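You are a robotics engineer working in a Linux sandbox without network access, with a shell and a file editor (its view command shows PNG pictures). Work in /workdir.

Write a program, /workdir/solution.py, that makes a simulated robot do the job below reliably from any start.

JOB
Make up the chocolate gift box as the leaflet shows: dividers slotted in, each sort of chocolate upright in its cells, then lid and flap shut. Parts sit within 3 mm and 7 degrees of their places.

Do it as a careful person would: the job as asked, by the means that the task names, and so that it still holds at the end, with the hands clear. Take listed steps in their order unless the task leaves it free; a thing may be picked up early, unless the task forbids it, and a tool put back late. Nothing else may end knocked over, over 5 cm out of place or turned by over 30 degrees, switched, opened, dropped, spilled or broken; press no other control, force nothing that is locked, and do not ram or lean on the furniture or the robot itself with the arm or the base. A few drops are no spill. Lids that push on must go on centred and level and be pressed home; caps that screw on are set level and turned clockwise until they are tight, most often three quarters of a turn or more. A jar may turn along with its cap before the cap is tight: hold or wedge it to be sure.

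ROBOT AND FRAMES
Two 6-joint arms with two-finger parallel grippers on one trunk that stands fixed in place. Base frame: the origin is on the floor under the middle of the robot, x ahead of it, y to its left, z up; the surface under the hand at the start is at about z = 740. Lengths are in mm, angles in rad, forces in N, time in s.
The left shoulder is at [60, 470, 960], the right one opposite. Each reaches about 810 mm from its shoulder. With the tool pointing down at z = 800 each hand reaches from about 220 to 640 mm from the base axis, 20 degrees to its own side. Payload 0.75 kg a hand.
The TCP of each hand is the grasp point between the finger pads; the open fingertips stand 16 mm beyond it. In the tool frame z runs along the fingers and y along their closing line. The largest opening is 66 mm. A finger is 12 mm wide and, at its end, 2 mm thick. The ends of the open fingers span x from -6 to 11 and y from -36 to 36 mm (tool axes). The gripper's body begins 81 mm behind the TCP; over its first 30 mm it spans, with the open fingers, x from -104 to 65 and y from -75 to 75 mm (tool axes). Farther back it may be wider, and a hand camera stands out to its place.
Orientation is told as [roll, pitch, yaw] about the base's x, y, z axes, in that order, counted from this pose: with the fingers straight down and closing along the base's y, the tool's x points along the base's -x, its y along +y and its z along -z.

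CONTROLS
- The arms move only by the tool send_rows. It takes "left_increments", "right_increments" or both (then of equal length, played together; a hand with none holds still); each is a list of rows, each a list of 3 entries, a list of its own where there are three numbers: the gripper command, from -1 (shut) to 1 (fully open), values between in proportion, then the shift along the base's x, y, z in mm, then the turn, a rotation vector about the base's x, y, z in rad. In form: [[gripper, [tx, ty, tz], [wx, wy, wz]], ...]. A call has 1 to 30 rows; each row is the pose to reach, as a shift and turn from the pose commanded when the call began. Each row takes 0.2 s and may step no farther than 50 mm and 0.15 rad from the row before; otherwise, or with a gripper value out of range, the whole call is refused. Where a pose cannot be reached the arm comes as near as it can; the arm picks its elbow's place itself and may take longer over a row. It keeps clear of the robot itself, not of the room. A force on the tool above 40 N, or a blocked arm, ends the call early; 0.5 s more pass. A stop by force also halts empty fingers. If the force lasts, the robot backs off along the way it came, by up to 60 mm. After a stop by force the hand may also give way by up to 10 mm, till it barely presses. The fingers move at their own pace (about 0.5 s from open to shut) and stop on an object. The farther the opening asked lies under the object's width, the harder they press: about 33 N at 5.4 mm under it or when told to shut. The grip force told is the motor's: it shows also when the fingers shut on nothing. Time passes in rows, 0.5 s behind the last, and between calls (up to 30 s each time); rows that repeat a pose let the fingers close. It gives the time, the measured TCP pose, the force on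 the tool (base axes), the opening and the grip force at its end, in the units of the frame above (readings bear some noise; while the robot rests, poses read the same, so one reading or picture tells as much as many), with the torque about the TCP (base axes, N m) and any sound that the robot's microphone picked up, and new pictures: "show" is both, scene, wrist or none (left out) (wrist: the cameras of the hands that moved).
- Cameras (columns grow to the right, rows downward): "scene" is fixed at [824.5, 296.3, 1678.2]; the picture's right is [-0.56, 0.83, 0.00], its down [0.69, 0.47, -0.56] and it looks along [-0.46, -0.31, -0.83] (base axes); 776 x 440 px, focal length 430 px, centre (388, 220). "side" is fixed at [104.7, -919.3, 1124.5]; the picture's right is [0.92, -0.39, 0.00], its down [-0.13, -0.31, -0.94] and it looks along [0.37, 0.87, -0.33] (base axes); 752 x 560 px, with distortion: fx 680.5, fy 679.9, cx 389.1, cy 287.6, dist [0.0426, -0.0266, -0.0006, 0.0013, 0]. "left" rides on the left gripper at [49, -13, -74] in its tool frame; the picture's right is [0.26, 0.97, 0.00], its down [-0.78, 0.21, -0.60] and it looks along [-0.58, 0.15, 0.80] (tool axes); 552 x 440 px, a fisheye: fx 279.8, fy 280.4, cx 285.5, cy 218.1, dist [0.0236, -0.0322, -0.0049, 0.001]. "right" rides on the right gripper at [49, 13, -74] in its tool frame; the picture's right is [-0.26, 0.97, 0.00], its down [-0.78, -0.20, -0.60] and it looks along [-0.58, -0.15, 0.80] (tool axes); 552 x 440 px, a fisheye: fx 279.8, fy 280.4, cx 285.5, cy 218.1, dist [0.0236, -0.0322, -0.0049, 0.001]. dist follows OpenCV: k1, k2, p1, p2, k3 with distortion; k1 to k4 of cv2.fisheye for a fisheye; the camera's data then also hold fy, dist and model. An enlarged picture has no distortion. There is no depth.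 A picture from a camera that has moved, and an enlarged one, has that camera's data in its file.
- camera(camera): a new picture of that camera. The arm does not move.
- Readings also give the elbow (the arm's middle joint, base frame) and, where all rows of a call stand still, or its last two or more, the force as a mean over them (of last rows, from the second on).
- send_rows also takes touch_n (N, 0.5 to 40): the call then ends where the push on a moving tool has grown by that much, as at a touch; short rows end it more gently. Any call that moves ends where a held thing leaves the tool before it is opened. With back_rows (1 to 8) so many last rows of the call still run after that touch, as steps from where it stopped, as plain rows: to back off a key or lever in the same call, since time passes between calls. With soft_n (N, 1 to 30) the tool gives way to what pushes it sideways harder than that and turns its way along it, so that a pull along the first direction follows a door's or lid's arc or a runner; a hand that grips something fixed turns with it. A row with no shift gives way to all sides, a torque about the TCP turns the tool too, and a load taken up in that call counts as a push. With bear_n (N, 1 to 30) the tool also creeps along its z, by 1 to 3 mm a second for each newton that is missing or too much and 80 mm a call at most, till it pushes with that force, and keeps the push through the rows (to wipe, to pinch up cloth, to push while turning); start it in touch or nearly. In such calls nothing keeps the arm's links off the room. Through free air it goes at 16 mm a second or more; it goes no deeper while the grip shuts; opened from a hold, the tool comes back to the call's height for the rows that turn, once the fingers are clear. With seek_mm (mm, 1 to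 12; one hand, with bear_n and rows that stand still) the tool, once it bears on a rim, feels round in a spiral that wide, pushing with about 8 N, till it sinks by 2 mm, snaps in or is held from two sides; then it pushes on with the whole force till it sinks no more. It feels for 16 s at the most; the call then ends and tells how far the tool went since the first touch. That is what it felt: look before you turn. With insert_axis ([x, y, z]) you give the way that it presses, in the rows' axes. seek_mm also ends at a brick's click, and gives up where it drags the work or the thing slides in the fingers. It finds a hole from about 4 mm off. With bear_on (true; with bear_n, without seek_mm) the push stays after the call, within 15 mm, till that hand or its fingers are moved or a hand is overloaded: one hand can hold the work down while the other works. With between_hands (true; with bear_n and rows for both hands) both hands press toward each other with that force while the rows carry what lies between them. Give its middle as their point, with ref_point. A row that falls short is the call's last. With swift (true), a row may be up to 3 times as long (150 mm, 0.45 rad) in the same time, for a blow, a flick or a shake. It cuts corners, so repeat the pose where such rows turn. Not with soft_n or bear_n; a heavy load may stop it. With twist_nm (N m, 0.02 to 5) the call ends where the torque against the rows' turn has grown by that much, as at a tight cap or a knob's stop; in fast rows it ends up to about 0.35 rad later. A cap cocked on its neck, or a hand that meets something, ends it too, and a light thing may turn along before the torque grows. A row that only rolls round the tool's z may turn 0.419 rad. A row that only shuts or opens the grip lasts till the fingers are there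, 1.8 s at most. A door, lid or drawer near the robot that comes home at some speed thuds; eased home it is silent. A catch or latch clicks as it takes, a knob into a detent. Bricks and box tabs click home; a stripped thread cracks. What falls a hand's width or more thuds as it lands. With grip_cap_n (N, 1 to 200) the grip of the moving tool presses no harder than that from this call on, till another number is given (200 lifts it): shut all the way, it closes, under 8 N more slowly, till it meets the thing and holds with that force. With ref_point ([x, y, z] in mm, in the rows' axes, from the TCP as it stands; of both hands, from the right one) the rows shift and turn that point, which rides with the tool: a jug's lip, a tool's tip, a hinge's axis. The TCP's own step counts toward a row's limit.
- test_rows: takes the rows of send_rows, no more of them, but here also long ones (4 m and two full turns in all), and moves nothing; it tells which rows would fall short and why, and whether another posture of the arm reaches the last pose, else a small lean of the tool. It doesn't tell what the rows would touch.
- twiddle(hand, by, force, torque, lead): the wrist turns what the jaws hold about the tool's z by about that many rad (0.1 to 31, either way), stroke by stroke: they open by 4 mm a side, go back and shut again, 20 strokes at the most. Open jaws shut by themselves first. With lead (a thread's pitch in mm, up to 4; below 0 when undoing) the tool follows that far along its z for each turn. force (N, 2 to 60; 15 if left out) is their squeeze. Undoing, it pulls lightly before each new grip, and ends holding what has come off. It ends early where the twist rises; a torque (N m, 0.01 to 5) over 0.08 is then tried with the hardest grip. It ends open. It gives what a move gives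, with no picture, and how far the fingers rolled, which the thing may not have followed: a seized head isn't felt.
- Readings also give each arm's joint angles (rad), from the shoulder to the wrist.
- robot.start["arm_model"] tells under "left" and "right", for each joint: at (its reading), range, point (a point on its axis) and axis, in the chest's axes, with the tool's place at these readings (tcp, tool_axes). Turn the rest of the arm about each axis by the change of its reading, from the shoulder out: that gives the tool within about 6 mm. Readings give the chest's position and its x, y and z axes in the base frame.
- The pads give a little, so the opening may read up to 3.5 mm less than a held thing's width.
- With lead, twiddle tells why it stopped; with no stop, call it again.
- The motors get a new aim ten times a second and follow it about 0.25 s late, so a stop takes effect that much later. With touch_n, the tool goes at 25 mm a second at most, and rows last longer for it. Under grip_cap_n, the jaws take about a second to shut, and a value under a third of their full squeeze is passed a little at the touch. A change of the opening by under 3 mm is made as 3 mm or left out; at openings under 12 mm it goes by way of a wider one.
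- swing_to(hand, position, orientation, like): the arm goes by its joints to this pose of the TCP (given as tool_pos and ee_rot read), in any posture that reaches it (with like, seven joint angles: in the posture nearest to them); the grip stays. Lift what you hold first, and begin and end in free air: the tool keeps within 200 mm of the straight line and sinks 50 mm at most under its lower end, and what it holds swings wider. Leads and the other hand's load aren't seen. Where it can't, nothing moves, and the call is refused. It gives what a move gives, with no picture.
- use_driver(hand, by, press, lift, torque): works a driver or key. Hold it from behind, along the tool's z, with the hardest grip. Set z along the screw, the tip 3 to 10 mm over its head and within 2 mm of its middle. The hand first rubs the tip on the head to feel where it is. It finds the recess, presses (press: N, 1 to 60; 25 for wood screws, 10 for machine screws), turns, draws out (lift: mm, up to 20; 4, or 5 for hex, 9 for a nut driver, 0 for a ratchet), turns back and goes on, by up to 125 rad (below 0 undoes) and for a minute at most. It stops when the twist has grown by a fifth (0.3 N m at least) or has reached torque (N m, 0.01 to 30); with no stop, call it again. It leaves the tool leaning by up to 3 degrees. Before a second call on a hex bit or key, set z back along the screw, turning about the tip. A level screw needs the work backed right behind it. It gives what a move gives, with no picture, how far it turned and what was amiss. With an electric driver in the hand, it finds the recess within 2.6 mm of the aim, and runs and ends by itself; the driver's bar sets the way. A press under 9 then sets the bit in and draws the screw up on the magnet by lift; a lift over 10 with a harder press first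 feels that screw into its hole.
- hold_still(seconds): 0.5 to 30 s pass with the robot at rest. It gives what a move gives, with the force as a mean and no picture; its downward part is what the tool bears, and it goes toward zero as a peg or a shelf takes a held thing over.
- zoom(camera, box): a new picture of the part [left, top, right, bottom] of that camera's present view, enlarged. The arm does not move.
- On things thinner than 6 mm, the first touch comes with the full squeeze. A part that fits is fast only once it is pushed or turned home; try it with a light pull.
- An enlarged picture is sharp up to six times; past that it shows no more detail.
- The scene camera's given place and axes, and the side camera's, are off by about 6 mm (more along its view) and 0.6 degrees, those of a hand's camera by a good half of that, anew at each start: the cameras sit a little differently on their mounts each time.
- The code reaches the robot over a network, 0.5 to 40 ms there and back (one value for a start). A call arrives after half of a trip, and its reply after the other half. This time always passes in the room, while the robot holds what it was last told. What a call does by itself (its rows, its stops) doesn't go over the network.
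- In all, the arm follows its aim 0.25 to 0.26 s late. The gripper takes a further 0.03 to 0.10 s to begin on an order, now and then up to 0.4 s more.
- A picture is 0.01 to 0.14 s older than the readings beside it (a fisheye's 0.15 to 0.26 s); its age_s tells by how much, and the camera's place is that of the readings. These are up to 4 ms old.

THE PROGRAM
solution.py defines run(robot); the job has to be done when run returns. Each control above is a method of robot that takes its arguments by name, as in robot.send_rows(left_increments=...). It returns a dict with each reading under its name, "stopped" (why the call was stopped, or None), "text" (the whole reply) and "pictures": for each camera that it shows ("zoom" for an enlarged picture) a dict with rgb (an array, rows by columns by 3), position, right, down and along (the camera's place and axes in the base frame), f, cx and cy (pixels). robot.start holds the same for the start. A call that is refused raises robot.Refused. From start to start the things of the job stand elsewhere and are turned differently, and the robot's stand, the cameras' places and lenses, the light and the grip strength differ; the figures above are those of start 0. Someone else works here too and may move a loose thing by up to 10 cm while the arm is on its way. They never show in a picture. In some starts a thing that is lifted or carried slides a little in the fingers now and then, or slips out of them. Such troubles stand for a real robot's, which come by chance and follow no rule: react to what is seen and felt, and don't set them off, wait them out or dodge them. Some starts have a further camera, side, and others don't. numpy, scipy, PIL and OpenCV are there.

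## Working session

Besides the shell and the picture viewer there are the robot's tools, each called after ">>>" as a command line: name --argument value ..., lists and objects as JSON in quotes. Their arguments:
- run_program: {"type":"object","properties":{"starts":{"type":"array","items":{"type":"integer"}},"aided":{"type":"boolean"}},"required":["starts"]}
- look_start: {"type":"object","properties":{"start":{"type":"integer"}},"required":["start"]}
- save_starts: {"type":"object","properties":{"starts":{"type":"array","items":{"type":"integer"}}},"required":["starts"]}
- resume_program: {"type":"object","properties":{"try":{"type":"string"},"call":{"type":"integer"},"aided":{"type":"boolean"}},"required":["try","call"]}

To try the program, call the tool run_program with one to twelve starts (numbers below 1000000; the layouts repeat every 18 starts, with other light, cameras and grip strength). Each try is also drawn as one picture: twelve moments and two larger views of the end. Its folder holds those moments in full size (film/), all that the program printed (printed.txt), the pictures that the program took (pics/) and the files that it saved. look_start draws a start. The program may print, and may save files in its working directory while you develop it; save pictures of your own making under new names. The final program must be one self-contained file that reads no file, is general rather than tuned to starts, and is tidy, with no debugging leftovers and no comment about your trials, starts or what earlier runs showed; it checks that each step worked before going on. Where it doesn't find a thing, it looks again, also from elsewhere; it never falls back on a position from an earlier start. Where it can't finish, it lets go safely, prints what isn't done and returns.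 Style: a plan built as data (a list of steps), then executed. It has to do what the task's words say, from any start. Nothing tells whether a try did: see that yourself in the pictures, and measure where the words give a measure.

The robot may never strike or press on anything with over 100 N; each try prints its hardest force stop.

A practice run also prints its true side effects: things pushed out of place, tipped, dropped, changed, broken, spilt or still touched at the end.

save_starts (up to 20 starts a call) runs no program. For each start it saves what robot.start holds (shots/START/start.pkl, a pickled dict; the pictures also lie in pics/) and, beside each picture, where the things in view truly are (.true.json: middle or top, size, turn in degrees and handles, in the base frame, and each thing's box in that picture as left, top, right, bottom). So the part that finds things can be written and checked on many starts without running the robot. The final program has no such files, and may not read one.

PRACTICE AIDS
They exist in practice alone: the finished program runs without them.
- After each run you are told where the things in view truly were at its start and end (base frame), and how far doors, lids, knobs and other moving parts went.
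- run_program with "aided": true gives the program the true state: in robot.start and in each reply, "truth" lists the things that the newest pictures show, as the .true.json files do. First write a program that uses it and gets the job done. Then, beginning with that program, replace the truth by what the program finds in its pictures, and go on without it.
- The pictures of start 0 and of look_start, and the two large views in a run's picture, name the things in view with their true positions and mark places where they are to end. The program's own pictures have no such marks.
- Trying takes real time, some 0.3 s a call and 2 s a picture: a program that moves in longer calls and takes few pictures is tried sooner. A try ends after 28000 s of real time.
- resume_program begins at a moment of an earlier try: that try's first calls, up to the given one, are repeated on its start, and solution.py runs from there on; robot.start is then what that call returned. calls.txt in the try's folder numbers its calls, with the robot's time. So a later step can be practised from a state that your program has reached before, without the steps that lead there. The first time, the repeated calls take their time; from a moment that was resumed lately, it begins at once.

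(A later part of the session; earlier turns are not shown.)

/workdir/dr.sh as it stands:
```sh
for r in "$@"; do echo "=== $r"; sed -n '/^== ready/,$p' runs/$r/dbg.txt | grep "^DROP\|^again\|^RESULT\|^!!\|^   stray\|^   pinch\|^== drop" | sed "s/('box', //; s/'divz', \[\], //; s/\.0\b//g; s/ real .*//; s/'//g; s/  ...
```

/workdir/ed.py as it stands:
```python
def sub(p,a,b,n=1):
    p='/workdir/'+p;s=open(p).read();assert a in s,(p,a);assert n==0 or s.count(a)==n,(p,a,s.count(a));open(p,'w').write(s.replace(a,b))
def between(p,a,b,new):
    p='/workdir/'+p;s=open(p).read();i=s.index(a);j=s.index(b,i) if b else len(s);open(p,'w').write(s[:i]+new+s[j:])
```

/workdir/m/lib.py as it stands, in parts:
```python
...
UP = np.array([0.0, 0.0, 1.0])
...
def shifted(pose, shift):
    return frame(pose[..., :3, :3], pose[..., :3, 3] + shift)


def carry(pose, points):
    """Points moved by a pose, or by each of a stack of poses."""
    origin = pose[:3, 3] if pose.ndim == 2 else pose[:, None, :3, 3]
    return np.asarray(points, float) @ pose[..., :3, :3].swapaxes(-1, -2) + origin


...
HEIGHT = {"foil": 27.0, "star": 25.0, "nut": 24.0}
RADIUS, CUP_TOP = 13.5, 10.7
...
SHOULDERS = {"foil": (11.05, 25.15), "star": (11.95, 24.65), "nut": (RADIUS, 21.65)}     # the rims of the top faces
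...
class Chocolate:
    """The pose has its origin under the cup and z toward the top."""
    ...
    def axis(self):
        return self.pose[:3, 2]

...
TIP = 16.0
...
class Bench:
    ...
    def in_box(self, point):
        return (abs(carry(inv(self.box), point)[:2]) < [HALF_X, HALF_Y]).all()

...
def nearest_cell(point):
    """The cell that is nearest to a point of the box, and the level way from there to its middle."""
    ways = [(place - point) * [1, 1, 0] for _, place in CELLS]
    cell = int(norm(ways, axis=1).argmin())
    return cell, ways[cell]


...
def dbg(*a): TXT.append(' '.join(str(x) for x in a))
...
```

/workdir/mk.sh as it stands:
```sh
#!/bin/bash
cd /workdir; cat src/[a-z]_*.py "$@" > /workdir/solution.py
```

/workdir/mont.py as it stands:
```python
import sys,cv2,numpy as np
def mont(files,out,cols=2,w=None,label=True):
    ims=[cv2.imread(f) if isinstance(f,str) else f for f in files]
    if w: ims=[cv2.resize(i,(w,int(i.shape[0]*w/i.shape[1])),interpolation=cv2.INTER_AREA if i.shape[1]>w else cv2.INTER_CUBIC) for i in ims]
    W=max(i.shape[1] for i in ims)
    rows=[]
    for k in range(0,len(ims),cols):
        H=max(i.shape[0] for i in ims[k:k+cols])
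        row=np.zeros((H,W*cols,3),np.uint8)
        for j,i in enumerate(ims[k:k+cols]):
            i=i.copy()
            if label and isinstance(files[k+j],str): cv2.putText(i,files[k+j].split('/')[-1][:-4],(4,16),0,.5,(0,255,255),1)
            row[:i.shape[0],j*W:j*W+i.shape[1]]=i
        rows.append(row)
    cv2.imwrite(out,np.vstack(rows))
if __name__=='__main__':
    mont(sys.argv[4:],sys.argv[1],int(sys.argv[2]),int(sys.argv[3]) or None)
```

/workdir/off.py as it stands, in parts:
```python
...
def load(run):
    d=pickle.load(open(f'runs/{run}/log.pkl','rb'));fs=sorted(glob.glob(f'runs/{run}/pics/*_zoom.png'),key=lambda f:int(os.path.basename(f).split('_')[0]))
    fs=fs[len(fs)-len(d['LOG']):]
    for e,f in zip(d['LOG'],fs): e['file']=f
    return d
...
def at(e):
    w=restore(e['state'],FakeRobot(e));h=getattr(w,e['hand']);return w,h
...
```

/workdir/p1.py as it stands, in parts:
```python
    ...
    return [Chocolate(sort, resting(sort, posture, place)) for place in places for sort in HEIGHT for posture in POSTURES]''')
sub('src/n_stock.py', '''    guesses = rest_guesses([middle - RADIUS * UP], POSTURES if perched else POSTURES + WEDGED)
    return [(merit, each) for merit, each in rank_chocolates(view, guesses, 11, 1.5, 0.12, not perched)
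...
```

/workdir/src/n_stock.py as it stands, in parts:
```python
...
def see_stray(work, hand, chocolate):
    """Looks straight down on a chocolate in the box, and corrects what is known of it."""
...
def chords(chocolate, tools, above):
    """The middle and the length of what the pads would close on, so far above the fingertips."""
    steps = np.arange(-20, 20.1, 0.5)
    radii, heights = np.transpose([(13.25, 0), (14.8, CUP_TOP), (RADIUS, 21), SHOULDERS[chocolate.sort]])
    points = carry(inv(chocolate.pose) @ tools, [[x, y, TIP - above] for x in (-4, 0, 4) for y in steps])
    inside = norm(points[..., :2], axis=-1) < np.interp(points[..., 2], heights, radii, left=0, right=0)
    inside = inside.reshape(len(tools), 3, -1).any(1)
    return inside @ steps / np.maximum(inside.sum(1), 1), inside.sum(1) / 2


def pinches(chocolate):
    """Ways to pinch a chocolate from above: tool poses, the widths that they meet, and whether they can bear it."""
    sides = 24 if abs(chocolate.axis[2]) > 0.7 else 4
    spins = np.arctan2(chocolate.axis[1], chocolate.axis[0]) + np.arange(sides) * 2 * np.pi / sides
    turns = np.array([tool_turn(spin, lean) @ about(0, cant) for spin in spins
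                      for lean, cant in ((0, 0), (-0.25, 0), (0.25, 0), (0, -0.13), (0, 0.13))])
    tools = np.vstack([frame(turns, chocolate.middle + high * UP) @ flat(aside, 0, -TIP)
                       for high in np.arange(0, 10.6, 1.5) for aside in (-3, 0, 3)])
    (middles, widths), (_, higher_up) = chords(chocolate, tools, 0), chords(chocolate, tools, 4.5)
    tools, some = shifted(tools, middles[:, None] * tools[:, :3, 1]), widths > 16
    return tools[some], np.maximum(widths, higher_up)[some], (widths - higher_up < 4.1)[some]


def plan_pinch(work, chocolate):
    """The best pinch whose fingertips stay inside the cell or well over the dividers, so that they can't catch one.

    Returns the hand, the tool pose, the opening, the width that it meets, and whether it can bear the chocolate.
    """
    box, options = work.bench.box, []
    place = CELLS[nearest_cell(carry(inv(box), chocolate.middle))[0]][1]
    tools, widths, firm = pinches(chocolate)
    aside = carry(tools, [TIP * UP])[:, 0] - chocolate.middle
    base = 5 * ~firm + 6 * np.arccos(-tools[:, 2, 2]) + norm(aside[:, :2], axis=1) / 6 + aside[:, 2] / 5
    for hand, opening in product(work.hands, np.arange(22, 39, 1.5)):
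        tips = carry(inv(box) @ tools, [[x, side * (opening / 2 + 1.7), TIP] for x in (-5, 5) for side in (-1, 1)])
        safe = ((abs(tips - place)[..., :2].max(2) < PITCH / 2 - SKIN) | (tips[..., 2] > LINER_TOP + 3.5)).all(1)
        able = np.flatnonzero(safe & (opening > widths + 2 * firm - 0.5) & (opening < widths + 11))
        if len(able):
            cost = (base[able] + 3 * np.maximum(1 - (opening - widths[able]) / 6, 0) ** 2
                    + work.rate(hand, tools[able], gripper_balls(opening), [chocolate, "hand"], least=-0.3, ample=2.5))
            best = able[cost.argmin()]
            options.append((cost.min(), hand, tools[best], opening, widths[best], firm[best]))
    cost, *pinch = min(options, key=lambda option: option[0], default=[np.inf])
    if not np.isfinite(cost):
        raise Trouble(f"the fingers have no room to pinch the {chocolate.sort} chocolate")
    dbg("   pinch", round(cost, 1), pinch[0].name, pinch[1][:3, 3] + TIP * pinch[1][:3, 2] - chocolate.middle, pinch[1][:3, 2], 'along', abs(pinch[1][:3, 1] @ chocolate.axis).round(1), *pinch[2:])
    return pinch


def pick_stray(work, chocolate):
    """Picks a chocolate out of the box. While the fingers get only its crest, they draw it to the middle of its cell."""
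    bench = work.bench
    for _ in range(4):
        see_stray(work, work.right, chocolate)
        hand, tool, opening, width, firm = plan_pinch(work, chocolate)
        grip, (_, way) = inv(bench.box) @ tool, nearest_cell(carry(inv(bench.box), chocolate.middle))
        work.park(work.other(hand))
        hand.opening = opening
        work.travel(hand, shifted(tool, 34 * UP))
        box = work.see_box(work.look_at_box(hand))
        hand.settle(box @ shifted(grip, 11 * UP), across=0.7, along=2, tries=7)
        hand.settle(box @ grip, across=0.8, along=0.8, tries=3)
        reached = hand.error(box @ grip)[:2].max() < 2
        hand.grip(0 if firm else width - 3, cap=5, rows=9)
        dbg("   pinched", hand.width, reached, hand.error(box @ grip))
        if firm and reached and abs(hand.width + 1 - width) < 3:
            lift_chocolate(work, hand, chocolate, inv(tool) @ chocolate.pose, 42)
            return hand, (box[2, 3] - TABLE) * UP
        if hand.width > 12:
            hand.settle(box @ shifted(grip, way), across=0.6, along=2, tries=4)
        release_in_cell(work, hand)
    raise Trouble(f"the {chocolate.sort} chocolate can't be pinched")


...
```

```bash
cd /workdir && for r in 301 303 224 309 316 310; do echo "=== $r"; bash dr.sh 050_start$r | awk '/^DROP/{if(s)print s; s=$2" "$3" "; n=split($0,a,"\\[\\("); s=s a[2]; p=0} /^ stray /{p++} /^!!/{s=s" {"substr($0,4,40)"}"} /^RESULT/{s=s" -> "$3" "$4" "$5" looks "p} END{print s}' | cut -c1-260; done
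```

```text
=== 301
0 star sta, [-63, 3, 17], 96)]) {the star chocolate cant be pinched pic 1} {the star chocolate cant be pinched pic 1} {the star chocolate cant be pinched pic 1} -> FAILED [338, 26, looks 12
=== 303
0 nut nut, [31, 33, 18], 90)]) -> picked at 0 looks 2
1 nut nut, [3, 19, 39], 90)]) -> picked at 0 looks 1
2 nut nut, [-20, -1, 18], 90)]) -> picked at 0 looks 2
3 nut nut, [3, 21, 39], 91)]) -> picked at 0 looks 1
4 nut nut, [20, 42, 17], 90)]) -> picked at 0 looks 2
5 nut nut, [69, 40, 16], 180)]) -> picked at 0 looks 2
6 nut nut, [-35, 15, 38], 180)]) -> picked at 0 looks 1
7 nut nut, [-22, -45, 20], 145)]) -> picked at 0 looks 1
8 nut nut, [-23, -9, 17], 90)]) {the nut chocolate cant be pinched pic 14} -> picked at 1 looks 5
=== 224
0 star  -> picked at 0 looks 1
1 star  -> picked at 0 looks 1
2 foil  -> picked at 0 looks 1
3 star  -> picked at 0 looks 1
4 star  -> picked at 0 looks 1
5 nut  -> picked at 0 looks 1
6 nut  {the star chocolate cant be pinched pic 1} {the star chocolate cant be pinched pic 1} -> picked at 2 looks 10
7 star  -> picked at 0 looks 2
8 nut  -> picked at 0 looks 4
=== 309
0 star sta, [-23, -10, 17], 96)]) {the star chocolate cant be pinched pic 1} {the star chocolate cant be pinched pic 1} -> picked at 2 looks 11
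1 star sta, [62, 40, 16], 0)]) -> no stray; packed looks 0
2 foil  -> picked at 0 looks 1
3 foil  -> picked at 0 looks 1
4 foil  -> picked at 0 looks 1
5 foil  -> picked at 0 looks 1
6 foil  -> picked at 0 looks 1
7 foil  -> picked at 0 looks 1
8 foil  -> picked at 0 looks 2
=== 316
0 nut nut, [-68, -8, 17], 90)]) -> picked at 0 looks 2
1 nut nut, [-27, 0, 16], 180)]) -> picked at 0 looks 1
2 star nut, [-61, 32, 16], 180)]) -> picked at 0 looks 1
3 nut nut, [-65, 1, 17], 90)]) {the nut chocolate cant be pinched pic 12} -> picked at 1 looks 5
4 nut nut, [-65, 40, 16], 0)]) -> picked at 0 looks 2
5 nut nut, [-26, -46, 18], 90)]) -> picked at 0 looks 1
6 nut nut, [53, -3, 17], 90)]) -> picked at 0 looks 1
7 nut nut, [-61, 1, 17], 86)]) -> picked at 0 looks 3
8 nut nut, [23, 3, 18], 90)]) -> picked at 0 looks 2
=== 310
0 nut sta, [-15, 36, 16], 0), (nut, [-2, 47, 40], 36)]) -> picked at 0 looks 1
1 star sta, [-17, 35, 16], 0), (nut, [-58, -47, 17], 89)]) -> picked at 0 looks 2
2 nut nut, [-62, -10, 17], 90)]) -> picked at 0 looks 3
3 nut sta, [-16, 35, 16], 0), (nut, [-11, 4, 18], 90)]) {the left arm stopped: stopped in row 4 (} {the left arm stopped: stopped in row 4 (} -> picked at 2 looks 7
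4 nut nut, [-12, -5, 17], 87)]) {the nut chocolate cant be pinched pic 16} -> picked at 1 looks 5
5 nut nut, [23, 1, 16], 0)]) -> picked at 0 looks 1
6 nut nut, [-48, 36, 17], 90)]) {the left arm stopped: stopped in row 4 (} -> picked at 1 looks 6
7 nut nut, [-15, -8, 16], 0)]) -> picked at 0 looks 1
8 nut nut, [-50, -51, 17], 90)]) -> picked at 0 looks 3
```

```bash
cd /workdir && bash dr.sh 050_start301 | head -32 | cut -c1-125; bash dr.sh 050_start309 | sed -n 3,22p | cut -c1-125; grep -n "arm stopped" runs/050_start310/dbg.txt | cut -c1-250
```

```text
=== 050_start301
== drop0 call 307 pic 102 t 588.3
DROP 0 star [348, 23, 757], [(sta, [-63, 3, 17], 96)])
 strays star[-64. 4. 17.]94
 stray star [-64.6 3.8 17.4] [-0.9 0.3 -0.1] [(star, [295, 58, 757], 96)]
 pinch 5 left [2.1 2.1 6. ] [-0.1 0.1 -1. ] along 1 28 25 True
 pinched 24.6 False [0.5 2.6 0. ]
 stray star [-65.3 4.6 17.3] [-1. 0.2 -0.1] [(star, [286, 64, 757], 96)]
 pinch 7.9 left [ 2.2 -2.1 10.5] [ 0. 0. -1.] along 0 25 20.5 False
 pinched 18.5 True [0.4 1.7 0. ]
 stray star [-66.1 4.1 17.3] [-1. 0.3 -0. ] [(star, [286, 63, 757], 96)]
 pinch 7.9 left [ 2.1 -2.2 10.5] [ 0. 0. -1.] along 0 25 20.5 False
 pinched 18.3 True [0.4 0. 0. ]
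 stray star [-65.4 3.6 17.3] [-1. 0.3 -0. ] [(star, [286, 63, 757], 95)]
 pinch 7.4 left [ 0. 0. 10.5] [ 0. 0. -1.] along 0 25 20.5 False
 pinched 18.3 True [0.3 0.1 0. ]
!! the star chocolate cant be pinched pic 111
again 0 star [339, 27, 757], [(sta, [-64, 2, 17], 94)])
 strays star[-65. 3. 17.]93
 stray star [-64.9 2.9 17.4] [-1. 0.3 -0. ] [(star, [286, 62, 757], 94)]
 pinch 7.2 left [ 0. 0. 10.5] [ 0. 0. -1.] along 0 26.5 20.5 False
 pinched 18.1 True [0.2 0.1 0. ]
 stray star [-65.3 2.9 17.3] [-1. 0.3 -0.1] [(star, [286, 62, 757], 96)]
 pinch 7.2 left [ 0. 0. 10.5] [ 0. 0. -1.] along 0 26.5 20.5 False
 pinched 18.3 True [0.8 0.9 0. ]
 stray star [-65.4 3. 17.4] [-1. 0.3 -0. ] [(star, [286, 62, 757], 96)]
 pinch 7.2 left [ 0. 0. 10.5] [ 0. 0. -1.] along 0 26.5 20.5 False
 pinched 18.7 True [5.9 3.8 0. ]
 stray star [-65.5 3.7 17.3] [-1. 0.3 -0.1] [(star, [286, 63, 757], 96)]
 pinch 7.4 left [ 0. 0. 10.5] [ 0. 0. -1.] along 0 25 20.5 False
 pinched 16.8 True [2.3 2.9 0. ]
!! the star chocolate cant be pinched pic 120
DROP 0 star [347, 10, 757], [(sta, [-23, -10, 17], 96)])
 strays star[-25. -6. 17.]95
 stray star [-25. -6. 17.3] [-0. -1. -0.1] [(star, [323, 17, 757], 96)]
 pinch 7.4 right [ 0. 0. 10.5] [ 0. 0. -1.] along 0 25 20.5 False
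 pinched 16.9 True [1.4 0.1 0. ]
 stray star [-23.6 -6.4 17.3] [-0.1 -1. 0. ] [(star, [324, 17, 757], 96)]
 pinch 7.2 right [ 0. 0. 10.5] [ 0. 0. -1.] along 0 26.5 20.5 False
 pinched 17.4 False [1.1 2.8 0. ]
 stray star [-23. -6.2 17.3] [-0.1 -1. 0. ] [(star, [325, 17, 757], 96)]
 pinch 7.1 right [ 0. 0. 10.5] [ 0. 0. -1.] along 0 26.5 20.5 False
 pinched 17.2 True [1.8 2.4 0. ]
 stray star [-22.6 -5.6 17.3] [-0.2 -1. 0. ] [(star, [326, 17, 757], 95)]
 pinch 7.1 right [ 0. 0. 10.5] [ 0. 0. -1.] along 0 26.5 20.5 False
 pinched 16.6 True [0.3 0.3 0. ]
!! the star chocolate cant be pinched pic 105
again 0 star [348, 10, 757], [(sta, [-21, -9, 17], 95)])
 strays star[-23. -5. 17.]96
 stray star [-22.7 -5.1 17.3] [-0.2 -1. -0.1] [(star, [326, 17, 757], 95)]
 pinch 5.7 right [ 0.4 -0.3 4.4] [-0.1 0.1 -1. ] along 0 29.5 27.5 True
 pinched 21.8 False [2.6 2.6 0. ]
287:!! the left arm stopped: stopped in row 4 (left hand): the held thing left the tool; the commanded pose is now the measured one pic 143
308:!! the left arm stopped: stopped in row 4 (left hand): the held thing left the tool; the commanded pose is now the measured one pic 146
470:!! the left arm stopped: stopped in row 4 (left hand): the held thing left the tool; the commanded pose is now the measured one pic 176
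```

```bash
cd /workdir && cat > t102.py <<'E'
import re,glob
for r in sorted(glob.glob('runs/050_*')):
    L=[l.strip() for l in open(r+'/dbg.txt') if re.match(r'\s+(stray |pinch |pinched )|RESULT|!!|DROP',l)]
    for i,l in enumerate(L):
        if l.startswith('pinched'):
            num=lambda s:[float(x) for x in re.findall(r'-?\d+\.?\d*',s)]
            s=num(L[i-2]);p=num(L[i-1]);q=num(l);nx=L[i+1] if i+1<len(L) else ''
            off=lambda s:((s[0]+81.6)%40.8-20.4,(s[1]+61.2)%40.8-20.4)
            o=off(s);ax=s[3:6];al=o[0]*ax[0]+o[1]*ax[1]
            out='OK' if nx.startswith('RESULT') else 'slip' if 'left the' in nx else ''
            if nx.startswith('stray'): n=num(nx);o2=off(n);out=f"-> {o2[0]:.0f},{o2[1]:.0f} az{n[5]:.1f}"
            if s[2]<30: print(r[-3:],L[i-2].split()[1],f"{o[0]:.0f},{o[1]:.0f} al{al:.0f} az{ax[2]:.1f} | h{p[3]:.0f} along{p[7]:.0f} op{p[8]:.0f} w{p[9]} {'F' if 'True' in L[i-1] else 'crest'} | {q[0]} e{q[1]},{q[2]}",out)
E
python3 t102.py | sort -k2,2 -k10,10 -k8,8 | awk '{printf "%-78s%s", $0, (NR%2? " || ":"\n")}'
```

```text
309 foil 4,5 al-4 az-0.0 | h10 along0 op26 w20.5 crest | 16.9 e1.6,0.4 -> 4,2 az-0.1 || 309 foil -2,-0 al2 az0.0 | h8 along1 op30 w25.5 F | 25.5 e1.0,0.7 OK          
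309 foil -3,2 al-2 az0.0 | h8 along1 op28 w25.5 F | 26.0 e1.2,0.3 OK           || 309 foil 4,-0 al0 az0.0 | h8 along1 op30 w25.5 F | 25.7 e1.3,1.6 OK           
309 foil -5,3 al0 az1.0 | h6 along0 op30 w27.5 F | 26.0 e0.7,0.5 OK            || 309 foil 1,0 al0 az-1.0 | h9 along0 op32 w27.5 F | 25.2 e0.6,0.8 OK           
309 foil 1,4 al0 az-1.0 | h9 along0 op31 w27.5 F | 25.5 e1.6,0.5 OK            || 309 foil 4,2 al-4 az-0.1 | h4 along0 op30 w27.5 F | 25.5 e0.4,0.0 OK          
224 foil -2,1 al0 az-1.0 | h9 along0 op32 w28.0 F | 27.9 e0.6,0.9 OK           || 303 nut -6,-5 al-5 az0.1 | h10 along0 op24 w20.5 crest | 17.0 e0.4,0.7 -> -1,-2 az0.1
310 nut -8,-2 al8 az0.1 | h10 along0 op26 w20.5 crest | 17.9 e0.8,0.3 -> -7,-2 az0.1 || 310 nut 4,-6 al6 az0.0 | h10 along0 op25 w20.5 crest | 17.2 e0.8,0.5 -> 3,-6 az0.1
310 nut 4,7 al7 az0.0 | h10 along0 op26 w20.5 crest | 18.7 e5.1,5.3 -> 6,8 az0.1 || 310 nut 6,8 al8 az0.1 | h10 along0 op26 w20.5 crest | 16.4 e0.7,0.7 -> 2,6 az0.2
310 nut 6,8 al8 az0.1 | h10 along0 op26 w20.5 crest | 16.8 e1.0,1.5 -> 6,8 az0.1 || 310 nut 7,-0 al7 az0.1 | h10 along0 op26 w20.5 crest | 16.4 e2.2,2.7 -> 8,-1 az0.0
310 nut 8,-0 al8 az0.1 | h10 along0 op26 w20.5 crest | 16.8 e2.4,3.0 -> 7,-0 az0.1 || 303 nut -6,5 al5 az0.0 | h7 along1 op25 w21.5 F | 23.5 e0.9,1.5 -> -3,2 az0.1 
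303 nut 0,0 al0 az0.0 | h8 along1 op26 w21.5 F | 23.5 e1.4,0.4                 || 303 nut 6,-4 al6 az0.0 | h9 along1 op24 w21.5 F | 23.5 e1.8,2.0 -> 0,1 az0.1  
310 nut -0,0 al-0 az0.1 | h4 along1 op26 w21.5 F | 23.8 e1.2,0.9 -> -1,0 az0.1 || 310 nut -1,0 al-0 az0.1 | h6 along1 op25 w21.5 F | 23.8 e0.6,0.2              
310 nut -3,-2 al-1 az-0.0 | h6 along1 op26 w21.5 F | 24.2 e0.3,0.7 -> 1,0 az0.0 || 310 nut -8,-6 al8 az0.1 | h9 along1 op24 w21.5 F | 12.1 e3.4,4.6 -> -8,-2 az0.1
310 nut 0,0 al-0 az0.1 | h4 along1 op26 w21.5 F | 23.8 e0.7,0.2 -> -0,0 az0.1  || 310 nut 1,0 al-0 az0.0 | h9 along1 op26 w21.5 F | 23.4 e1.4,0.3 OK            
310 nut 3,-2 al3 az0.1 | h6 along1 op26 w21.5 F | 23.8 e1.9,0.2 -> 0,0 az0.1   || 310 nut 3,-6 al6 az0.1 | h9 along1 op26 w21.5 F | 23.8 e2.0,0.6 -> 0,1 az0.1  
310 nut 6,-6 al7 az0.0 | h9 along1 op24 w21.5 F | 23.8 e0.8,0.7 -> 1,-1 az0.1  || 316 nut -0,-3 al1 az0.0 | h9 along1 op26 w21.5 F | 23.8 e1.4,0.8 -> -0,1 az0.1
316 nut -0,0 al0 az0.1 | h8 along1 op26 w21.5 F | 23.5 e0.6,0.2                || 316 nut -0,1 al-0 az0.1 | h8 along1 op26 w21.5 F | 23.5 e0.5,0.5 -> -0,0 az0.1
316 nut -0,3 al3 az0.1 | h8 along1 op26 w21.5 F | 23.5 e0.9,0.6 -> 2,-0 az0.0  || 316 nut -2,3 al1 az0.0 | h8 along1 op26 w21.5 F | 23.5 e1.8,0.3 -> -0,-3 az0.0
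316 nut 2,5 al4 az0.1 | h9 along1 op26 w21.5 F | 23.5 e1.2,1.3 -> -0,3 az0.1   || 316 nut 6,6 al-6 az-0.2 | h6 along1 op28 w21.5 F | 23.5 e1.1,0.6 -> -1,-0 az0.1
303 nut -0,1 al-1 az0.1 | h8 along1 op26 w22.0 F | 23.5 e1.1,0.8 OK            || 303 nut -1,-0 al-0 az0.1 | h8 along1 op26 w22.0 F | 23.5 e0.8,0.0 OK          
303 nut -1,-2 al-2 az0.1 | h8 along1 op26 w22.0 F | 24.0 e0.1,0.2 -> 1,-1 az0.1 || 303 nut -3,1 al-4 az0.1 | h8 along1 op25 w22.0 F | 24.0 e0.9,0.8 -> -0,1 az0.1
303 nut -3,2 al2 az0.1 | h7 along1 op26 w22.0 F | 23.8 e0.7,0.4 OK             || 303 nut 0,1 al0 az0.1 | h8 along1 op26 w22.0 F | 23.8 e0.9,0.5 OK             
303 nut 1,-1 al-1 az0.1 | h3 along1 op26 w22.0 F | 24.3 e0.2,0.2 -> 0,0 az0.0  || 310 nut -0,-0 al0 az-0.1 | h3 along1 op26 w22.0 F | 23.8 e1.4,0.2 OK          
310 nut -7,-2 al7 az0.1 | h9 along1 op25 w22.0 F | 23.8 e1.3,0.8 OK            || 310 nut 0,1 al-1 az0.1 | h8 along1 op25 w22.0 F | 23.4 e0.3,0.5 OK            
310 nut 0,3 al3 az0.1 | h8 along1 op26 w22.0 F | 23.4 e2.1,0.7 OK              || 310 nut 1,-1 al1 az0.1 | h8 along1 op25 w22.0 F | 23.4 e3.6,3.9 -> 1,-4 az0.1 
310 nut 2,6 al-2 az0.2 | h8 along1 op25 w22.0 F | 18.7 e0.9,1.9 slip           || 310 nut 5,5 al5 az0.2 | h7 along1 op26 w22.0 F | 22.2 e0.9,0.2 slip           
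316 nut -0,-2 al2 az0.0 | h8 along1 op26 w22.0 F | 23.5 e2.2,0.9 OK            || 316 nut -1,-0 al0 az0.1 | h8 along1 op26 w22.0 F | 23.5 e1.9,0.3 OK           
316 nut -1,1 al1 az0.0 | h8 along1 op26 w22.0 F | 23.5 e0.0,0.6 OK             || 316 nut -3,-1 al-2 az-0.1 | h8 along1 op26 w22.0 F | 22.3 e0.2,0.4 OK         
316 nut -5,-2 al2 az0.1 | h6 along1 op26 w22.0 F | 23.5 e0.7,0.6 OK            || 316 nut -6,-3 al-3 az-0.0 | h8 along1 op26 w22.0 F | 24.0 e0.1,0.3 -> -0,-2 az0.0
316 nut 2,-0 al-1 az0.0 | h8 along1 op26 w22.0 F | 23.5 e0.9,1.2 OK            || 310 nut 8,-1 al8 az0.0 | h9 along0 op28 w22.5 crest | 20.7 e0.2,0.3 slip      
310 nut 1,-4 al2 az0.1 | h6 along1 op28 w22.5 F | 24.2 e0.7,0.4 OK             || 310 nut 4,6 al-4 az-0.3 | h6 along1 op26 w23.0 F | 12.5 e0.9,1.8 -> 0,3 az0.1 
224 nut -5,-2 al-0 az-1.0 | h8 along0 op31 w27.5 F | 25.2 e1.2,0.3 OK          || 224 nut 5,3 al0 az-1.0 | h7 along0 op31 w27.5 F | 25.2 e1.5,3.0 -> 0,1 az-1.0 
303 nut -1,1 al0 az-1.0 | h8 along0 op31 w27.5 F | 25.1 e0.5,0.2 OK            || 303 nut 3,4 al0 az-1.0 | h7 along0 op31 w27.5 F | 24.8 e1.6,1.5 -> -1,1 az-1.0
310 nut -0,-5 al0 az1.0 | h6 along0 op30 w27.5 F | 26.1 e0.4,1.2 OK            || 310 nut -3,4 al-0 az1.0 | h5 along0 op30 w27.5 F | 26.5 e1.1,0.3 OK           
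316 nut -0,3 al0 az1.0 | h6 along0 op30 w27.5 F | 26.2 e1.2,2.4 -> -3,0 az1.0  || 316 nut -3,0 al0 az1.0 | h6 along0 op30 w27.5 F | 26.2 e1.1,0.3 OK            
316 nut 3,-6 al-0 az-1.0 | h8 along0 op30 w27.5 F | 25.4 e1.0,0.0 OK           || 303 nut -4,-3 al2 az-0.8 | h6 along0 op34 w28.0 F | 25.7 e0.5,0.5 OK          
224 nut 0,1 al0 az-1.0 | h6 along0 op32 w28.5 F | 25.6 e0.9,0.5 OK             || 224 star -4,-4 al5 az-0.1 | h10 along0 op25 w20.5 crest | 18.4 e0.8,0.2 -> -4,-3 az0.0
224 star -4,-4 al5 az-0.1 | h10 along0 op25 w20.5 crest | 18.5 e3.5,1.4 -> -4,-4 az-0.1 || 224 star -4,-5 al5 az-0.1 | h10 along0 op25 w20.5 crest | 17.5 e0.5,0.7 -> -4,-4 az-0.1
224 star 1,-6 al6 az-0.0 | h10 along0 op26 w20.5 crest | 16.9 e0.5,0.0 -> 2,-5 az0.0 || 224 star 2,-4 al4 az-0.1 | h10 along0 op26 w20.5 crest | 18.0 e0.2,0.6 -> 0,-4 az-0.1
224 star 2,-4 al5 az-0.1 | h10 along0 op26 w20.5 crest | 17.8 e0.5,0.4 -> 2,-6 az0.0 || 224 star 2,-4 al5 az0.0 | h10 along0 op26 w20.5 crest | 18.5 e0.4,0.2         
224 star 2,-5 al5 az0.0 | h10 along0 op26 w20.5 crest | 18.5 e0.1,0.5          || 224 star 2,-6 al6 az0.0 | h10 along0 op26 w20.5 crest | 18.0 e0.6,0.0 -> 1,-6 az-0.0
224 star 3,-6 al6 az0.0 | h10 along0 op26 w20.5 crest | 17.3 e1.0,0.3 -> 2,-4 az0.0 || 224 star 4,-6 al6 az-0.0 | h10 along0 op25 w20.5 crest | 16.7 e0.6,0.2 -> 3,-6 az0.0
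224 star 4,-6 al6 az-0.1 | h10 along0 op26 w20.5 crest | 18.2 e2.0,2.5 -> 4,-6 az-0.0 || 301 star -4,3 al4 az-0.1 | h10 along0 op25 w20.5 crest | 18.9 e0.4,0.1 -> -4,3 az-0.1
301 star -4,3 al5 az-0.0 | h10 along0 op26 w20.5 crest | 18.1 e0.2,0.1 -> -4,3 az-0.1 || 301 star -4,3 al5 az-0.0 | h10 along0 op26 w20.5 crest | 18.7 e5.9,3.8 -> -4,4 az-0.1
301 star -4,3 al5 az-0.1 | h10 along0 op26 w20.5 crest | 16.2 e0.5,0.6 -> -4,3 az-0.1 || 301 star -4,3 al5 az-0.1 | h10 along0 op26 w20.5 crest | 18.3 e0.8,0.9 -> -4,3 az-0.0
301 star -4,3 al5 az-0.1 | h10 along0 op26 w20.5 crest | 19.1 e0.1,0.7         || 301 star -4,4 al5 az-0.0 | h10 along0 op25 w20.5 crest | 18.3 e0.3,0.1        
301 star -4,4 al5 az-0.1 | h10 along0 op25 w20.5 crest | 16.8 e2.3,2.9         || 301 star -4,4 al5 az-0.1 | h10 along0 op26 w20.5 crest | 18.7 e1.1,0.7 -> -4,3 az-0.1
301 star -4,5 al5 az-0.1 | h10 along0 op25 w20.5 crest | 18.5 e0.4,1.7 -> -5,4 az-0.0 || 301 star -5,4 al6 az-0.0 | h10 along0 op25 w20.5 crest | 18.3 e0.4,0.0 -> -4,4 az-0.0
309 star -2,-6 al6 az0.0 | h10 along0 op26 w20.5 crest | 16.6 e0.3,0.3         || 309 star -3,-4 al5 az-0.1 | h10 along0 op26 w20.5 crest | 16.4 e1.3,0.4 -> -2,-4 az-0.1
309 star -3,-4 al5 az-0.1 | h10 along0 op26 w20.5 crest | 17.4 e0.4,0.0 -> -3,-4 az-0.1 || 309 star -3,-6 al6 az0.0 | h10 along0 op26 w20.5 crest | 17.2 e1.8,2.4 -> -2,-6 az0.0
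309 star -3,-6 al7 az0.0 | h10 along0 op26 w20.5 crest | 17.4 e1.1,2.8 -> -3,-6 az0.0 || 309 star -4,-5 al5 az-0.1 | h10 along0 op25 w20.5 crest | 18.5 e2.5,1.2       
309 star -5,-5 al5 az-0.0 | h10 along0 op24 w20.5 crest | 16.9 e1.0,0.5 -> -4,-5 az-0.1 || 309 star -5,-6 al6 az-0.1 | h10 along0 op25 w20.5 crest | 16.9 e1.4,0.1 -> -3,-6 az0.0
224 star -4,-3 al5 az0.0 | h7 along1 op26 w24.5 F | 25.2 e0.4,0.2 OK           || 224 star 1,3 al-3 az-0.1 | h7 along1 op30 w24.5 F | 24.5 e0.8,1.7 OK          
309 star -6,-6 al7 az0.0 | h10 along1 op31 w24.5 crest | 22.4 e2.8,3.7 -> -5,-5 az-0.0 || 224 star -6,-3 al3 az-0.1 | h6 along1 op28 w25.0 F | 25.0 e1.4,1.4 OK         
301 star -3,4 al4 az-0.1 | h6 along1 op28 w25.0 F | 24.6 e0.5,2.6 -> -4,5 az-0.1 || 224 star -1,-3 al3 az-0.1 | h4 along0 op30 w27.5 F | 25.0 e1.1,0.1 OK         
224 star 0,-4 al4 az-0.1 | h4 along0 op30 w27.5 F | 24.8 e1.5,0.5 OK           || 309 star -2,-4 al5 az-0.1 | h4 along0 op30 w27.5 F | 24.7 e0.7,0.9 OK         
309 star -2,-5 al6 az-0.1 | h4 along0 op30 w27.5 F | 21.8 e2.6,2.6 -> -6,-6 az0.0 || 316 star -5,3 al0 az-1.0 | h8 along0 op32 w28.0 F | 25.4 e0.5,0.0 OK          
```

```bash
cd /workdir && cat t91.py; cat > /tmp/e.py <<'E'
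exec(open('/workdir/ed.py').read())
sub('src/n_stock.py','''    steps = np.arange(-20, 20.1, 0.5)
    radii, heights = np.transpose([(13.25, 0), (14.8, CUP_TOP), (RADIUS, 21), SHOULDERS[chocolate.sort]])
''','''    steps, top = np.arange(-20, 20.1, 0.5), HEIGHT[chocolate.sort]
    radii, heights = np.transpose([(RADIUS, 0), (RADIUS, top - 4), (RADIUS - 2, top - 0.3)])
''')
sub('src/n_stock.py','the widths that they meet, and whether they can bear it."""','the widths that they meet, and how these taper upward."""')
sub('src/n_stock.py','(widths - higher_up < 4.1)[some]','np.maximum(widths - higher_up, 0)[some]')
sub('src/n_stock.py','def plan_pinch(work, chocolate):','def plan_pinch(work, chocolate, most_taper):')
sub('src/n_stock.py','''    tools, widths, firm = pinches(chocolate)
    aside = carry(tools, [TIP * UP])[:, 0] - chocolate.middle
    base = 5 * ~firm + ''','''    tools, widths, tapers = pinches(chocolate)
    firm, aside = tapers < most_taper, carry(tools, [TIP * UP])[:, 0] - chocolate.middle
    base = 4 * ~firm + tapers / 4 + ''')
sub('src/n_stock.py','''    for _ in range(4):
        see_stray(work, work.right, chocolate)
        hand, tool, opening, width, firm = plan_pinch(work, chocolate)
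''','''    for most_taper in (5.7, 5.7, 7.7, 7.7):
        see_stray(work, work.right, chocolate)
        hand, tool, opening, width, firm = plan_pinch(work, chocolate, most_taper)
''')
sub('src/n_stock.py','(opening > widths + 2 * firm - 0.5)','(opening > widths + firm + 0.4)')
sub('src/n_stock.py','abs(hand.width + 1 - width) < 3:','abs(hand.width + 0.8 - width) < 2.6:')
E
python3 /tmp/e.py
```

```text
# offline: pinch plans for strays placed in cells
exec(open('off.py').read())
import resource
d=load('046_start61');w,h=at(d['LOG'][0]);b=w.bench;b.chocolates=[];b.packed={};w.left.joints=w.left.joints
rng=np.random.default_rng(int(sys.argv[1]))
for k in range(int(sys.argv[2])):
    cell=rng.integers(12);sort=rng.choice(list(HEIGHT));kind=rng.choice(['lie','lie','lie','up','down'])
    yaw=rng.integers(4)*np.pi/2+rng.normal(0,.1);post=np.eye(3) if kind=='up' else about(0,np.pi) if kind=='down' else about(2,yaw)@about(1,np.pi/2)
    for centred in (0,1):
        c=Chocolate(sort,resting(sort,post,CELLS[cell][1]))
        P=carry(c.pose,np.vstack([x for _,x in PIECES[sort]]))-CELLS[cell][1];c.pose=shifted(c.pose,-P[:,2].min()*UP*.6)
        way=rng.choice([-1,1,1,-1,0],2)
        off=np.where(way>0,19.05-P[:,:2].max(0),np.where(way<0,-19.05-P[:,:2].min(0),0)) if not centred else rng.normal(0,1,2)
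        c.pose=shifted(c.pose,np.r_[off,0]);b.chocolates=[Chocolate(sort,b.box@c.pose)];t=time.time();TXT.clear()
        try: plan_pinch(w,b.chocolates[0])
        except Trouble as e: dbg(e)
        print(cell,sort,kind,c.axis[:2],off,'|',TXT[-1],round(time.time()-t,1))
print(resource.getrusage(resource.RUSAGE_SELF).ru_maxrss//1024)
```

```bash
cd /workdir && cat > t103.py <<'E'
exec(open('off.py').read())
for run in sys.argv[1:]:
    d=load('050_start'+run);last=None
    for e in d['LOG']:
        if e['stack'][2]=='pick_stray':
            w,h=at(e);b=w.bench;c=[x for x in b.chocolates if b.in_box(x.middle)][0];p=carry(inv(b.box),c.middle);way=nearest_cell(p)[1]
            if abs(c.axis[2])>.7 or p[2]>30 or last is not None and norm(p-last)<2.5: continue
            last=p;out=[]
            for centred,t in((0,5.7),(1,5.7),(1,7.7)):
                cc=Chocolate(c.sort,shifted(c.pose,centred*b.box[:3,:3]@(way+[.8,-.8,0])));b.chocolates=[cc]
                try:
                    hand,tool,op,wd,firm=plan_pinch(w,cc,t)
                    out.append(f"h{(tool[:3,3]+TIP*tool[:3,2]-cc.middle)[2]:.1f} {'end' if abs(tool[:3,1]@cc.axis)>.7 else 'acr'} op{op} w{wd} {'F' if firm else 'c'} {TXT[-1].split()[1]}".ljust(29))
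                except Trouble: out.append('none'.ljust(29))
            print(run,c.sort.ljust(4),str((-way[:2]).round().astype(int)).ljust(8),str((c.axis@b.box[:3,:3])[:2]).ljust(12),*out,sep='|')
E
(python3 t103.py 301 224 309 316 > /tmp/a0 & python3 t103.py 310 > /tmp/a1; wait); cat /tmp/a0 /tmp/a1
```

```text
301|star|[-3  4] |[-0.9  0.3] |h6.0 end op28.0 w25.0 F 5.5  |h6.0 end op28.0 w25.0 F 3.4  |h6.0 end op28.0 w25.0 F 3.4  
224|star|[-1 -4] |[ 0.2 -1. ] |h4.5 acr op28.0 w25.5 F 6.5  |h7.5 end op28.0 w25.0 F 4.5  |h7.5 end op28.0 w25.0 F 4.5  Traceback (most recent call last):
  File "/workdir/t103.py", line 6, in <module>
    w,h=at(e);b=w.bench;c=[x for x in b.chocolates if b.in_box(x.middle)][0];p=carry(inv(b.box),c.middle);way=nearest_cell(p)[1]
                          ~~~~~~~~~~~~~~~~~~~~~~~~~~~~~~~~~~~~~~~~~~~~~~~^^^
IndexError: list index out of range
Traceback (most recent call last):
  File "/workdir/t103.py", line 6, in <module>
    w,h=at(e);b=w.bench;c=[x for x in b.chocolates if b.in_box(x.middle)][0];p=carry(inv(b.box),c.middle);way=nearest_cell(p)[1]
                          ~~~~~~~~~~~~~~~~~~~~~~~~~~~~~~~~~~~~~~~~~~~~~~~^^^
IndexError: list index out of range
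```

```bash
cd /workdir && sed -i "s/if e\['stack'\]\[2\]=='pick_stray':/if e['stack'][1:3]==['look_at_box','pick_stray']:/" t103.py; (python3 t103.py 301 224 309 316 > /tmp/a0 & python3 t103.py 310 > /tmp/a1; wait); cat /tmp/a0 /tmp/a1
```

```text
301|star|[-3  4] |[-0.9  0.3] |h6.0 end op28.0 w25.0 F 5.5  |h6.0 end op28.0 w25.0 F 3.4  |h6.0 end op28.0 w25.0 F 3.4  
224|star|[-1 -4] |[ 0.2 -1. ] |h4.5 acr op28.0 w25.5 F 6.5  |h7.5 end op28.0 w25.0 F 4.5  |h7.5 end op28.0 w25.0 F 4.5  
224|star|[1 2]   |[-0. -1.]   |h7.4 end op29.5 w24.5 F 2.8  |h6.0 end op29.5 w24.5 F 3.3  |h6.0 end op29.5 w24.5 F 3.3  
224|star|[-6 -3] |[ 0. -1.]   |h6.0 end op28.0 w25.0 F 4.4  |h4.5 end op28.0 w24.5 F 3.7  |h4.5 end op28.0 w24.5 F 3.7  
224|star|[ 4 -6] |[-0. -1.]   |h7.4 acr op28.0 w23.0 c 9.7  |h6.0 end op28.0 w25.0 F 3.0  |h6.0 end op28.0 w25.0 F 3.0  
224|star|[ 2 -4] |[ 0.3 -0.9] |h4.4 acr op28.0 w25.5 F 6.0  |h7.5 end op28.0 w25.0 F 3.1  |h7.5 end op28.0 w25.0 F 3.1  
224|star|[-5 -5] |[-1.  -0.1] |h8.8 acr op26.5 w21.0 c 10.2 |h6.0 end op28.0 w24.5 F 2.7  |h6.0 end op28.0 w24.5 F 2.7  
309|star|[-4 -6] |[-0. -1.]   |h7.4 acr op26.5 w23.0 c 10.0 |h6.0 end op28.0 w24.5 F 3.1  |h6.0 end op28.0 w24.5 F 3.1  
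309|star|[-2 -4] |[-0.3 -1. ] |h4.4 acr op28.0 w25.5 F 6.2  |h6.0 end op29.5 w25.0 F 3.5  |h6.0 end op29.5 w25.0 F 3.5  
309|foil|[-3  2] |[-0. -1.]   |h6.0 end op29.5 w27.0 F 4.8  |h7.5 end op31.0 w26.5 F 2.7  |h7.5 end op31.0 w26.5 F 2.7  
309|foil|[-3  0] |[-0.6 -0.8] |h7.5 end op31.0 w27.0 F 2.9  |h7.5 end op31.0 w27.0 F 3.3  |h7.5 end op31.0 w27.0 F 3.3  
309|foil|[4 0]   |[0.1 1. ]   |h7.5 end op31.0 w27.0 F 4.1  |h6.0 end op29.5 w27.0 F 4.7  |h6.0 acr op28.0 w24.5 F 4.6  
309|foil|[4 4]   |[-1.   0.1] |h7.4 acr op26.5 w22.5 c 9.6  |h7.5 end op31.0 w27.0 F 5.0  |h7.5 end op31.0 w27.0 F 5.0  
309|foil|[4 1]   |[-1.   0.1] |h4.4 acr op28.0 w25.5 F 5.6  |h6.0 end op29.5 w27.0 F 5.1  |h6.0 end op29.5 w27.0 F 5.1  
316|nut |[-5 -3] |[-0.1  1. ] |h7.5 end op28.0 w24.0 F 3.5  |h6.0 end op28.0 w24.0 F 2.5  |h6.0 end op28.0 w24.0 F 2.5  
316|nut |[ 0 -3] |[ 0.1 -1. ] |h6.0 end op28.0 w24.0 F 3.5  |h6.0 end op28.0 w24.0 F 2.3  |h6.0 end op28.0 w24.0 F 2.3  
316|nut |[-2  3] |[-0.9 -0.3] |h6.0 end op28.0 w24.0 F 3.4  |h7.5 end op28.0 w23.5 F 2.7  |h7.5 end op28.0 w23.5 F 2.7  
316|nut |[ 0 -3] |[-0.9 -0.4] |h7.5 end op28.0 w24.0 F 2.4  |h7.5 end op28.0 w24.0 F 2.8  |h7.5 end op28.0 w24.0 F 2.8  
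316|nut |[0 1]   |[-0.9 -0.3] |h7.5 end op28.0 w24.0 F 2.4  |h7.5 end op28.0 w24.0 F 2.8  |h7.5 end op28.0 w24.0 F 2.8  
316|nut |[-3 -1] |[0.4 0.9]   |h6.0 end op28.0 w24.0 F 3.2  |h7.5 end op28.0 w23.5 F 3.3  |h7.5 end op28.0 w23.5 F 3.3  
316|nut |[-6 -2] |[ 0.1 -1. ] |h5.9 end op28.0 w23.5 F 3.6  |h6.0 end op28.0 w24.0 F 2.8  |h6.0 end op28.0 w24.0 F 2.8  
316|nut |[3 5]   |[-0.3  0.9] |h7.4 end op26.5 w24.0 F 5.5  |h7.5 end op28.0 w24.0 F 2.9  |h7.5 end op28.0 w24.0 F 2.9  
316|nut |[0 3]   |[-0.3  1. ] |h7.5 end op26.5 w24.0 F 3.7  |h7.5 end op28.0 w24.0 F 2.8  |h7.5 end op28.0 w24.0 F 2.8  
316|nut |[3 0]   |[-0.3  1. ] |h7.5 end op28.0 w24.0 F 2.8  |h7.5 end op28.0 w24.0 F 2.9  |h7.5 end op28.0 w24.0 F 2.9  
316|nut |[5 6]   |[ 0. -1.]   |h5.8 end op31.0 w24.0 F 2.4  |h0.0 end op26.5 w24.0 F 1.6  |h0.0 end op26.5 w24.0 F 1.6  
316|nut |[-2  0] |[ 0. -1.]   |h7.5 end op28.0 w24.0 F 2.1  |h7.5 end op29.5 w24.0 F 2.0  |h7.5 end op29.5 w24.0 F 2.0  
310|nut |[-3 -2] |[-0.3  1. ] |h7.5 end op28.0 w23.5 F 2.8  |h7.5 end op28.0 w23.5 F 3.2  |h7.5 end op28.0 w23.5 F 3.2  
310|nut |[1 0]   |[-0.3  1. ] |h7.5 end op28.0 w23.5 F 2.7  |h7.5 end op26.5 w23.5 F 3.4  |h7.5 end op26.5 w23.5 F 3.4  
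310|nut |[-7 -6] |[-1. -0.]   |h8.8 acr op25.0 w21.0 c 10.4 |h7.5 end op28.0 w23.5 F 2.5  |h7.5 end op28.0 w23.5 F 2.5  
310|nut |[-8 -2] |[-1. -0.]   |h4.4 acr op28.0 w25.5 F 5.0  |h7.5 end op28.0 w23.5 F 2.6  |h7.5 end op28.0 w23.5 F 2.6  
310|nut |[4 7]   |[-0.  1.]   |h4.4 acr op28.0 w25.5 F 6.6  |h7.5 end op28.0 w24.0 F 2.5  |h7.5 end op28.0 w24.0 F 2.5  
310|nut |[5 5]   |[ 1.  -0.1] |h7.3 end op26.5 w24.0 F 5.0  |h3.0 end op28.0 w24.0 F 2.9  |h3.0 end op28.0 w24.0 F 2.9  
310|nut |[5 6]   |[-0.9  0. ] |h4.3 end op28.0 w24.5 F 2.7  |h3.0 end op29.5 w25.5 F 1.9  |h3.0 end op29.5 w25.5 F 1.9  
310|nut |[0 3]   |[0.1 1. ]   |h7.4 end op28.0 w23.5 F 3.5  |h6.0 end op28.0 w24.0 F 3.4  |h6.0 end op28.0 w24.0 F 3.4  
310|nut |[ 3 -2] |[ 0.6 -0.8] |h7.5 end op28.0 w23.5 F 2.4  |h7.5 end op29.5 w23.5 F 1.9  |h7.5 end op29.5 w23.5 F 1.9  
310|nut |[0 0]   |[ 0.6 -0.8] |h7.5 end op28.0 w24.0 F 2.4  |h7.5 end op29.5 w24.0 F 1.9  |h7.5 end op29.5 w24.0 F 1.9  
310|nut |[0 0]   |[ 0.5 -0.8] |h3.0 end op29.5 w24.0 F 1.1  |h3.0 end op28.0 w24.0 F 1.5  |h3.0 end op28.0 w24.0 F 1.5  
310|nut |[9 0]   |[1. 0.]     |h7.4 acr op26.5 w23.0 c 9.9  |h7.5 end op28.0 w24.0 F 4.1  |h7.5 end op28.0 w24.0 F 4.1  
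310|nut |[ 6 -6] |[ 1.  -0.1] |h11.2 acr op22.0 w17.5 c 13.2|h7.5 end op28.0 w24.0 F 4.8  |h7.5 end op28.0 w24.0 F 4.8  
310|nut |[ 1 -1] |[ 1.  -0.2] |h8.2 end op28.0 w24.0 F 6.3  |h8.2 end op26.5 w24.0 F 6.9  |h8.2 end op26.5 w24.0 F 6.9  
310|nut |[ 1 -4] |[ 1.  -0.2] |h6.1 end op26.5 w24.5 F 5.4  |h8.2 end op26.5 w24.0 F 6.0  |h8.2 end op26.5 w24.0 F 6.0  
310|nut |[ 5 -6] |[-0.1 -1. ] |h7.4 acr op26.5 w22.5 c 10.2 |h7.5 end op28.0 w24.0 F 2.9  |h7.5 end op28.0 w24.0 F 2.9  
310|nut |[1 1]   |[-0. -1.]   |h7.5 end op28.0 w24.0 F 2.5  |h7.5 end op28.0 w24.0 F 2.2  |h7.5 end op28.0 w24.0 F 2.2  
```

```bash
cd /workdir && echo "NPACK=1;NDROP=9" > r.py; ./mk.sh dev.py e21.py r.py && python3 -c "import ast;ast.parse(open('solution.py').read())"; cp -r src src_050
```

```text
(no output)
```

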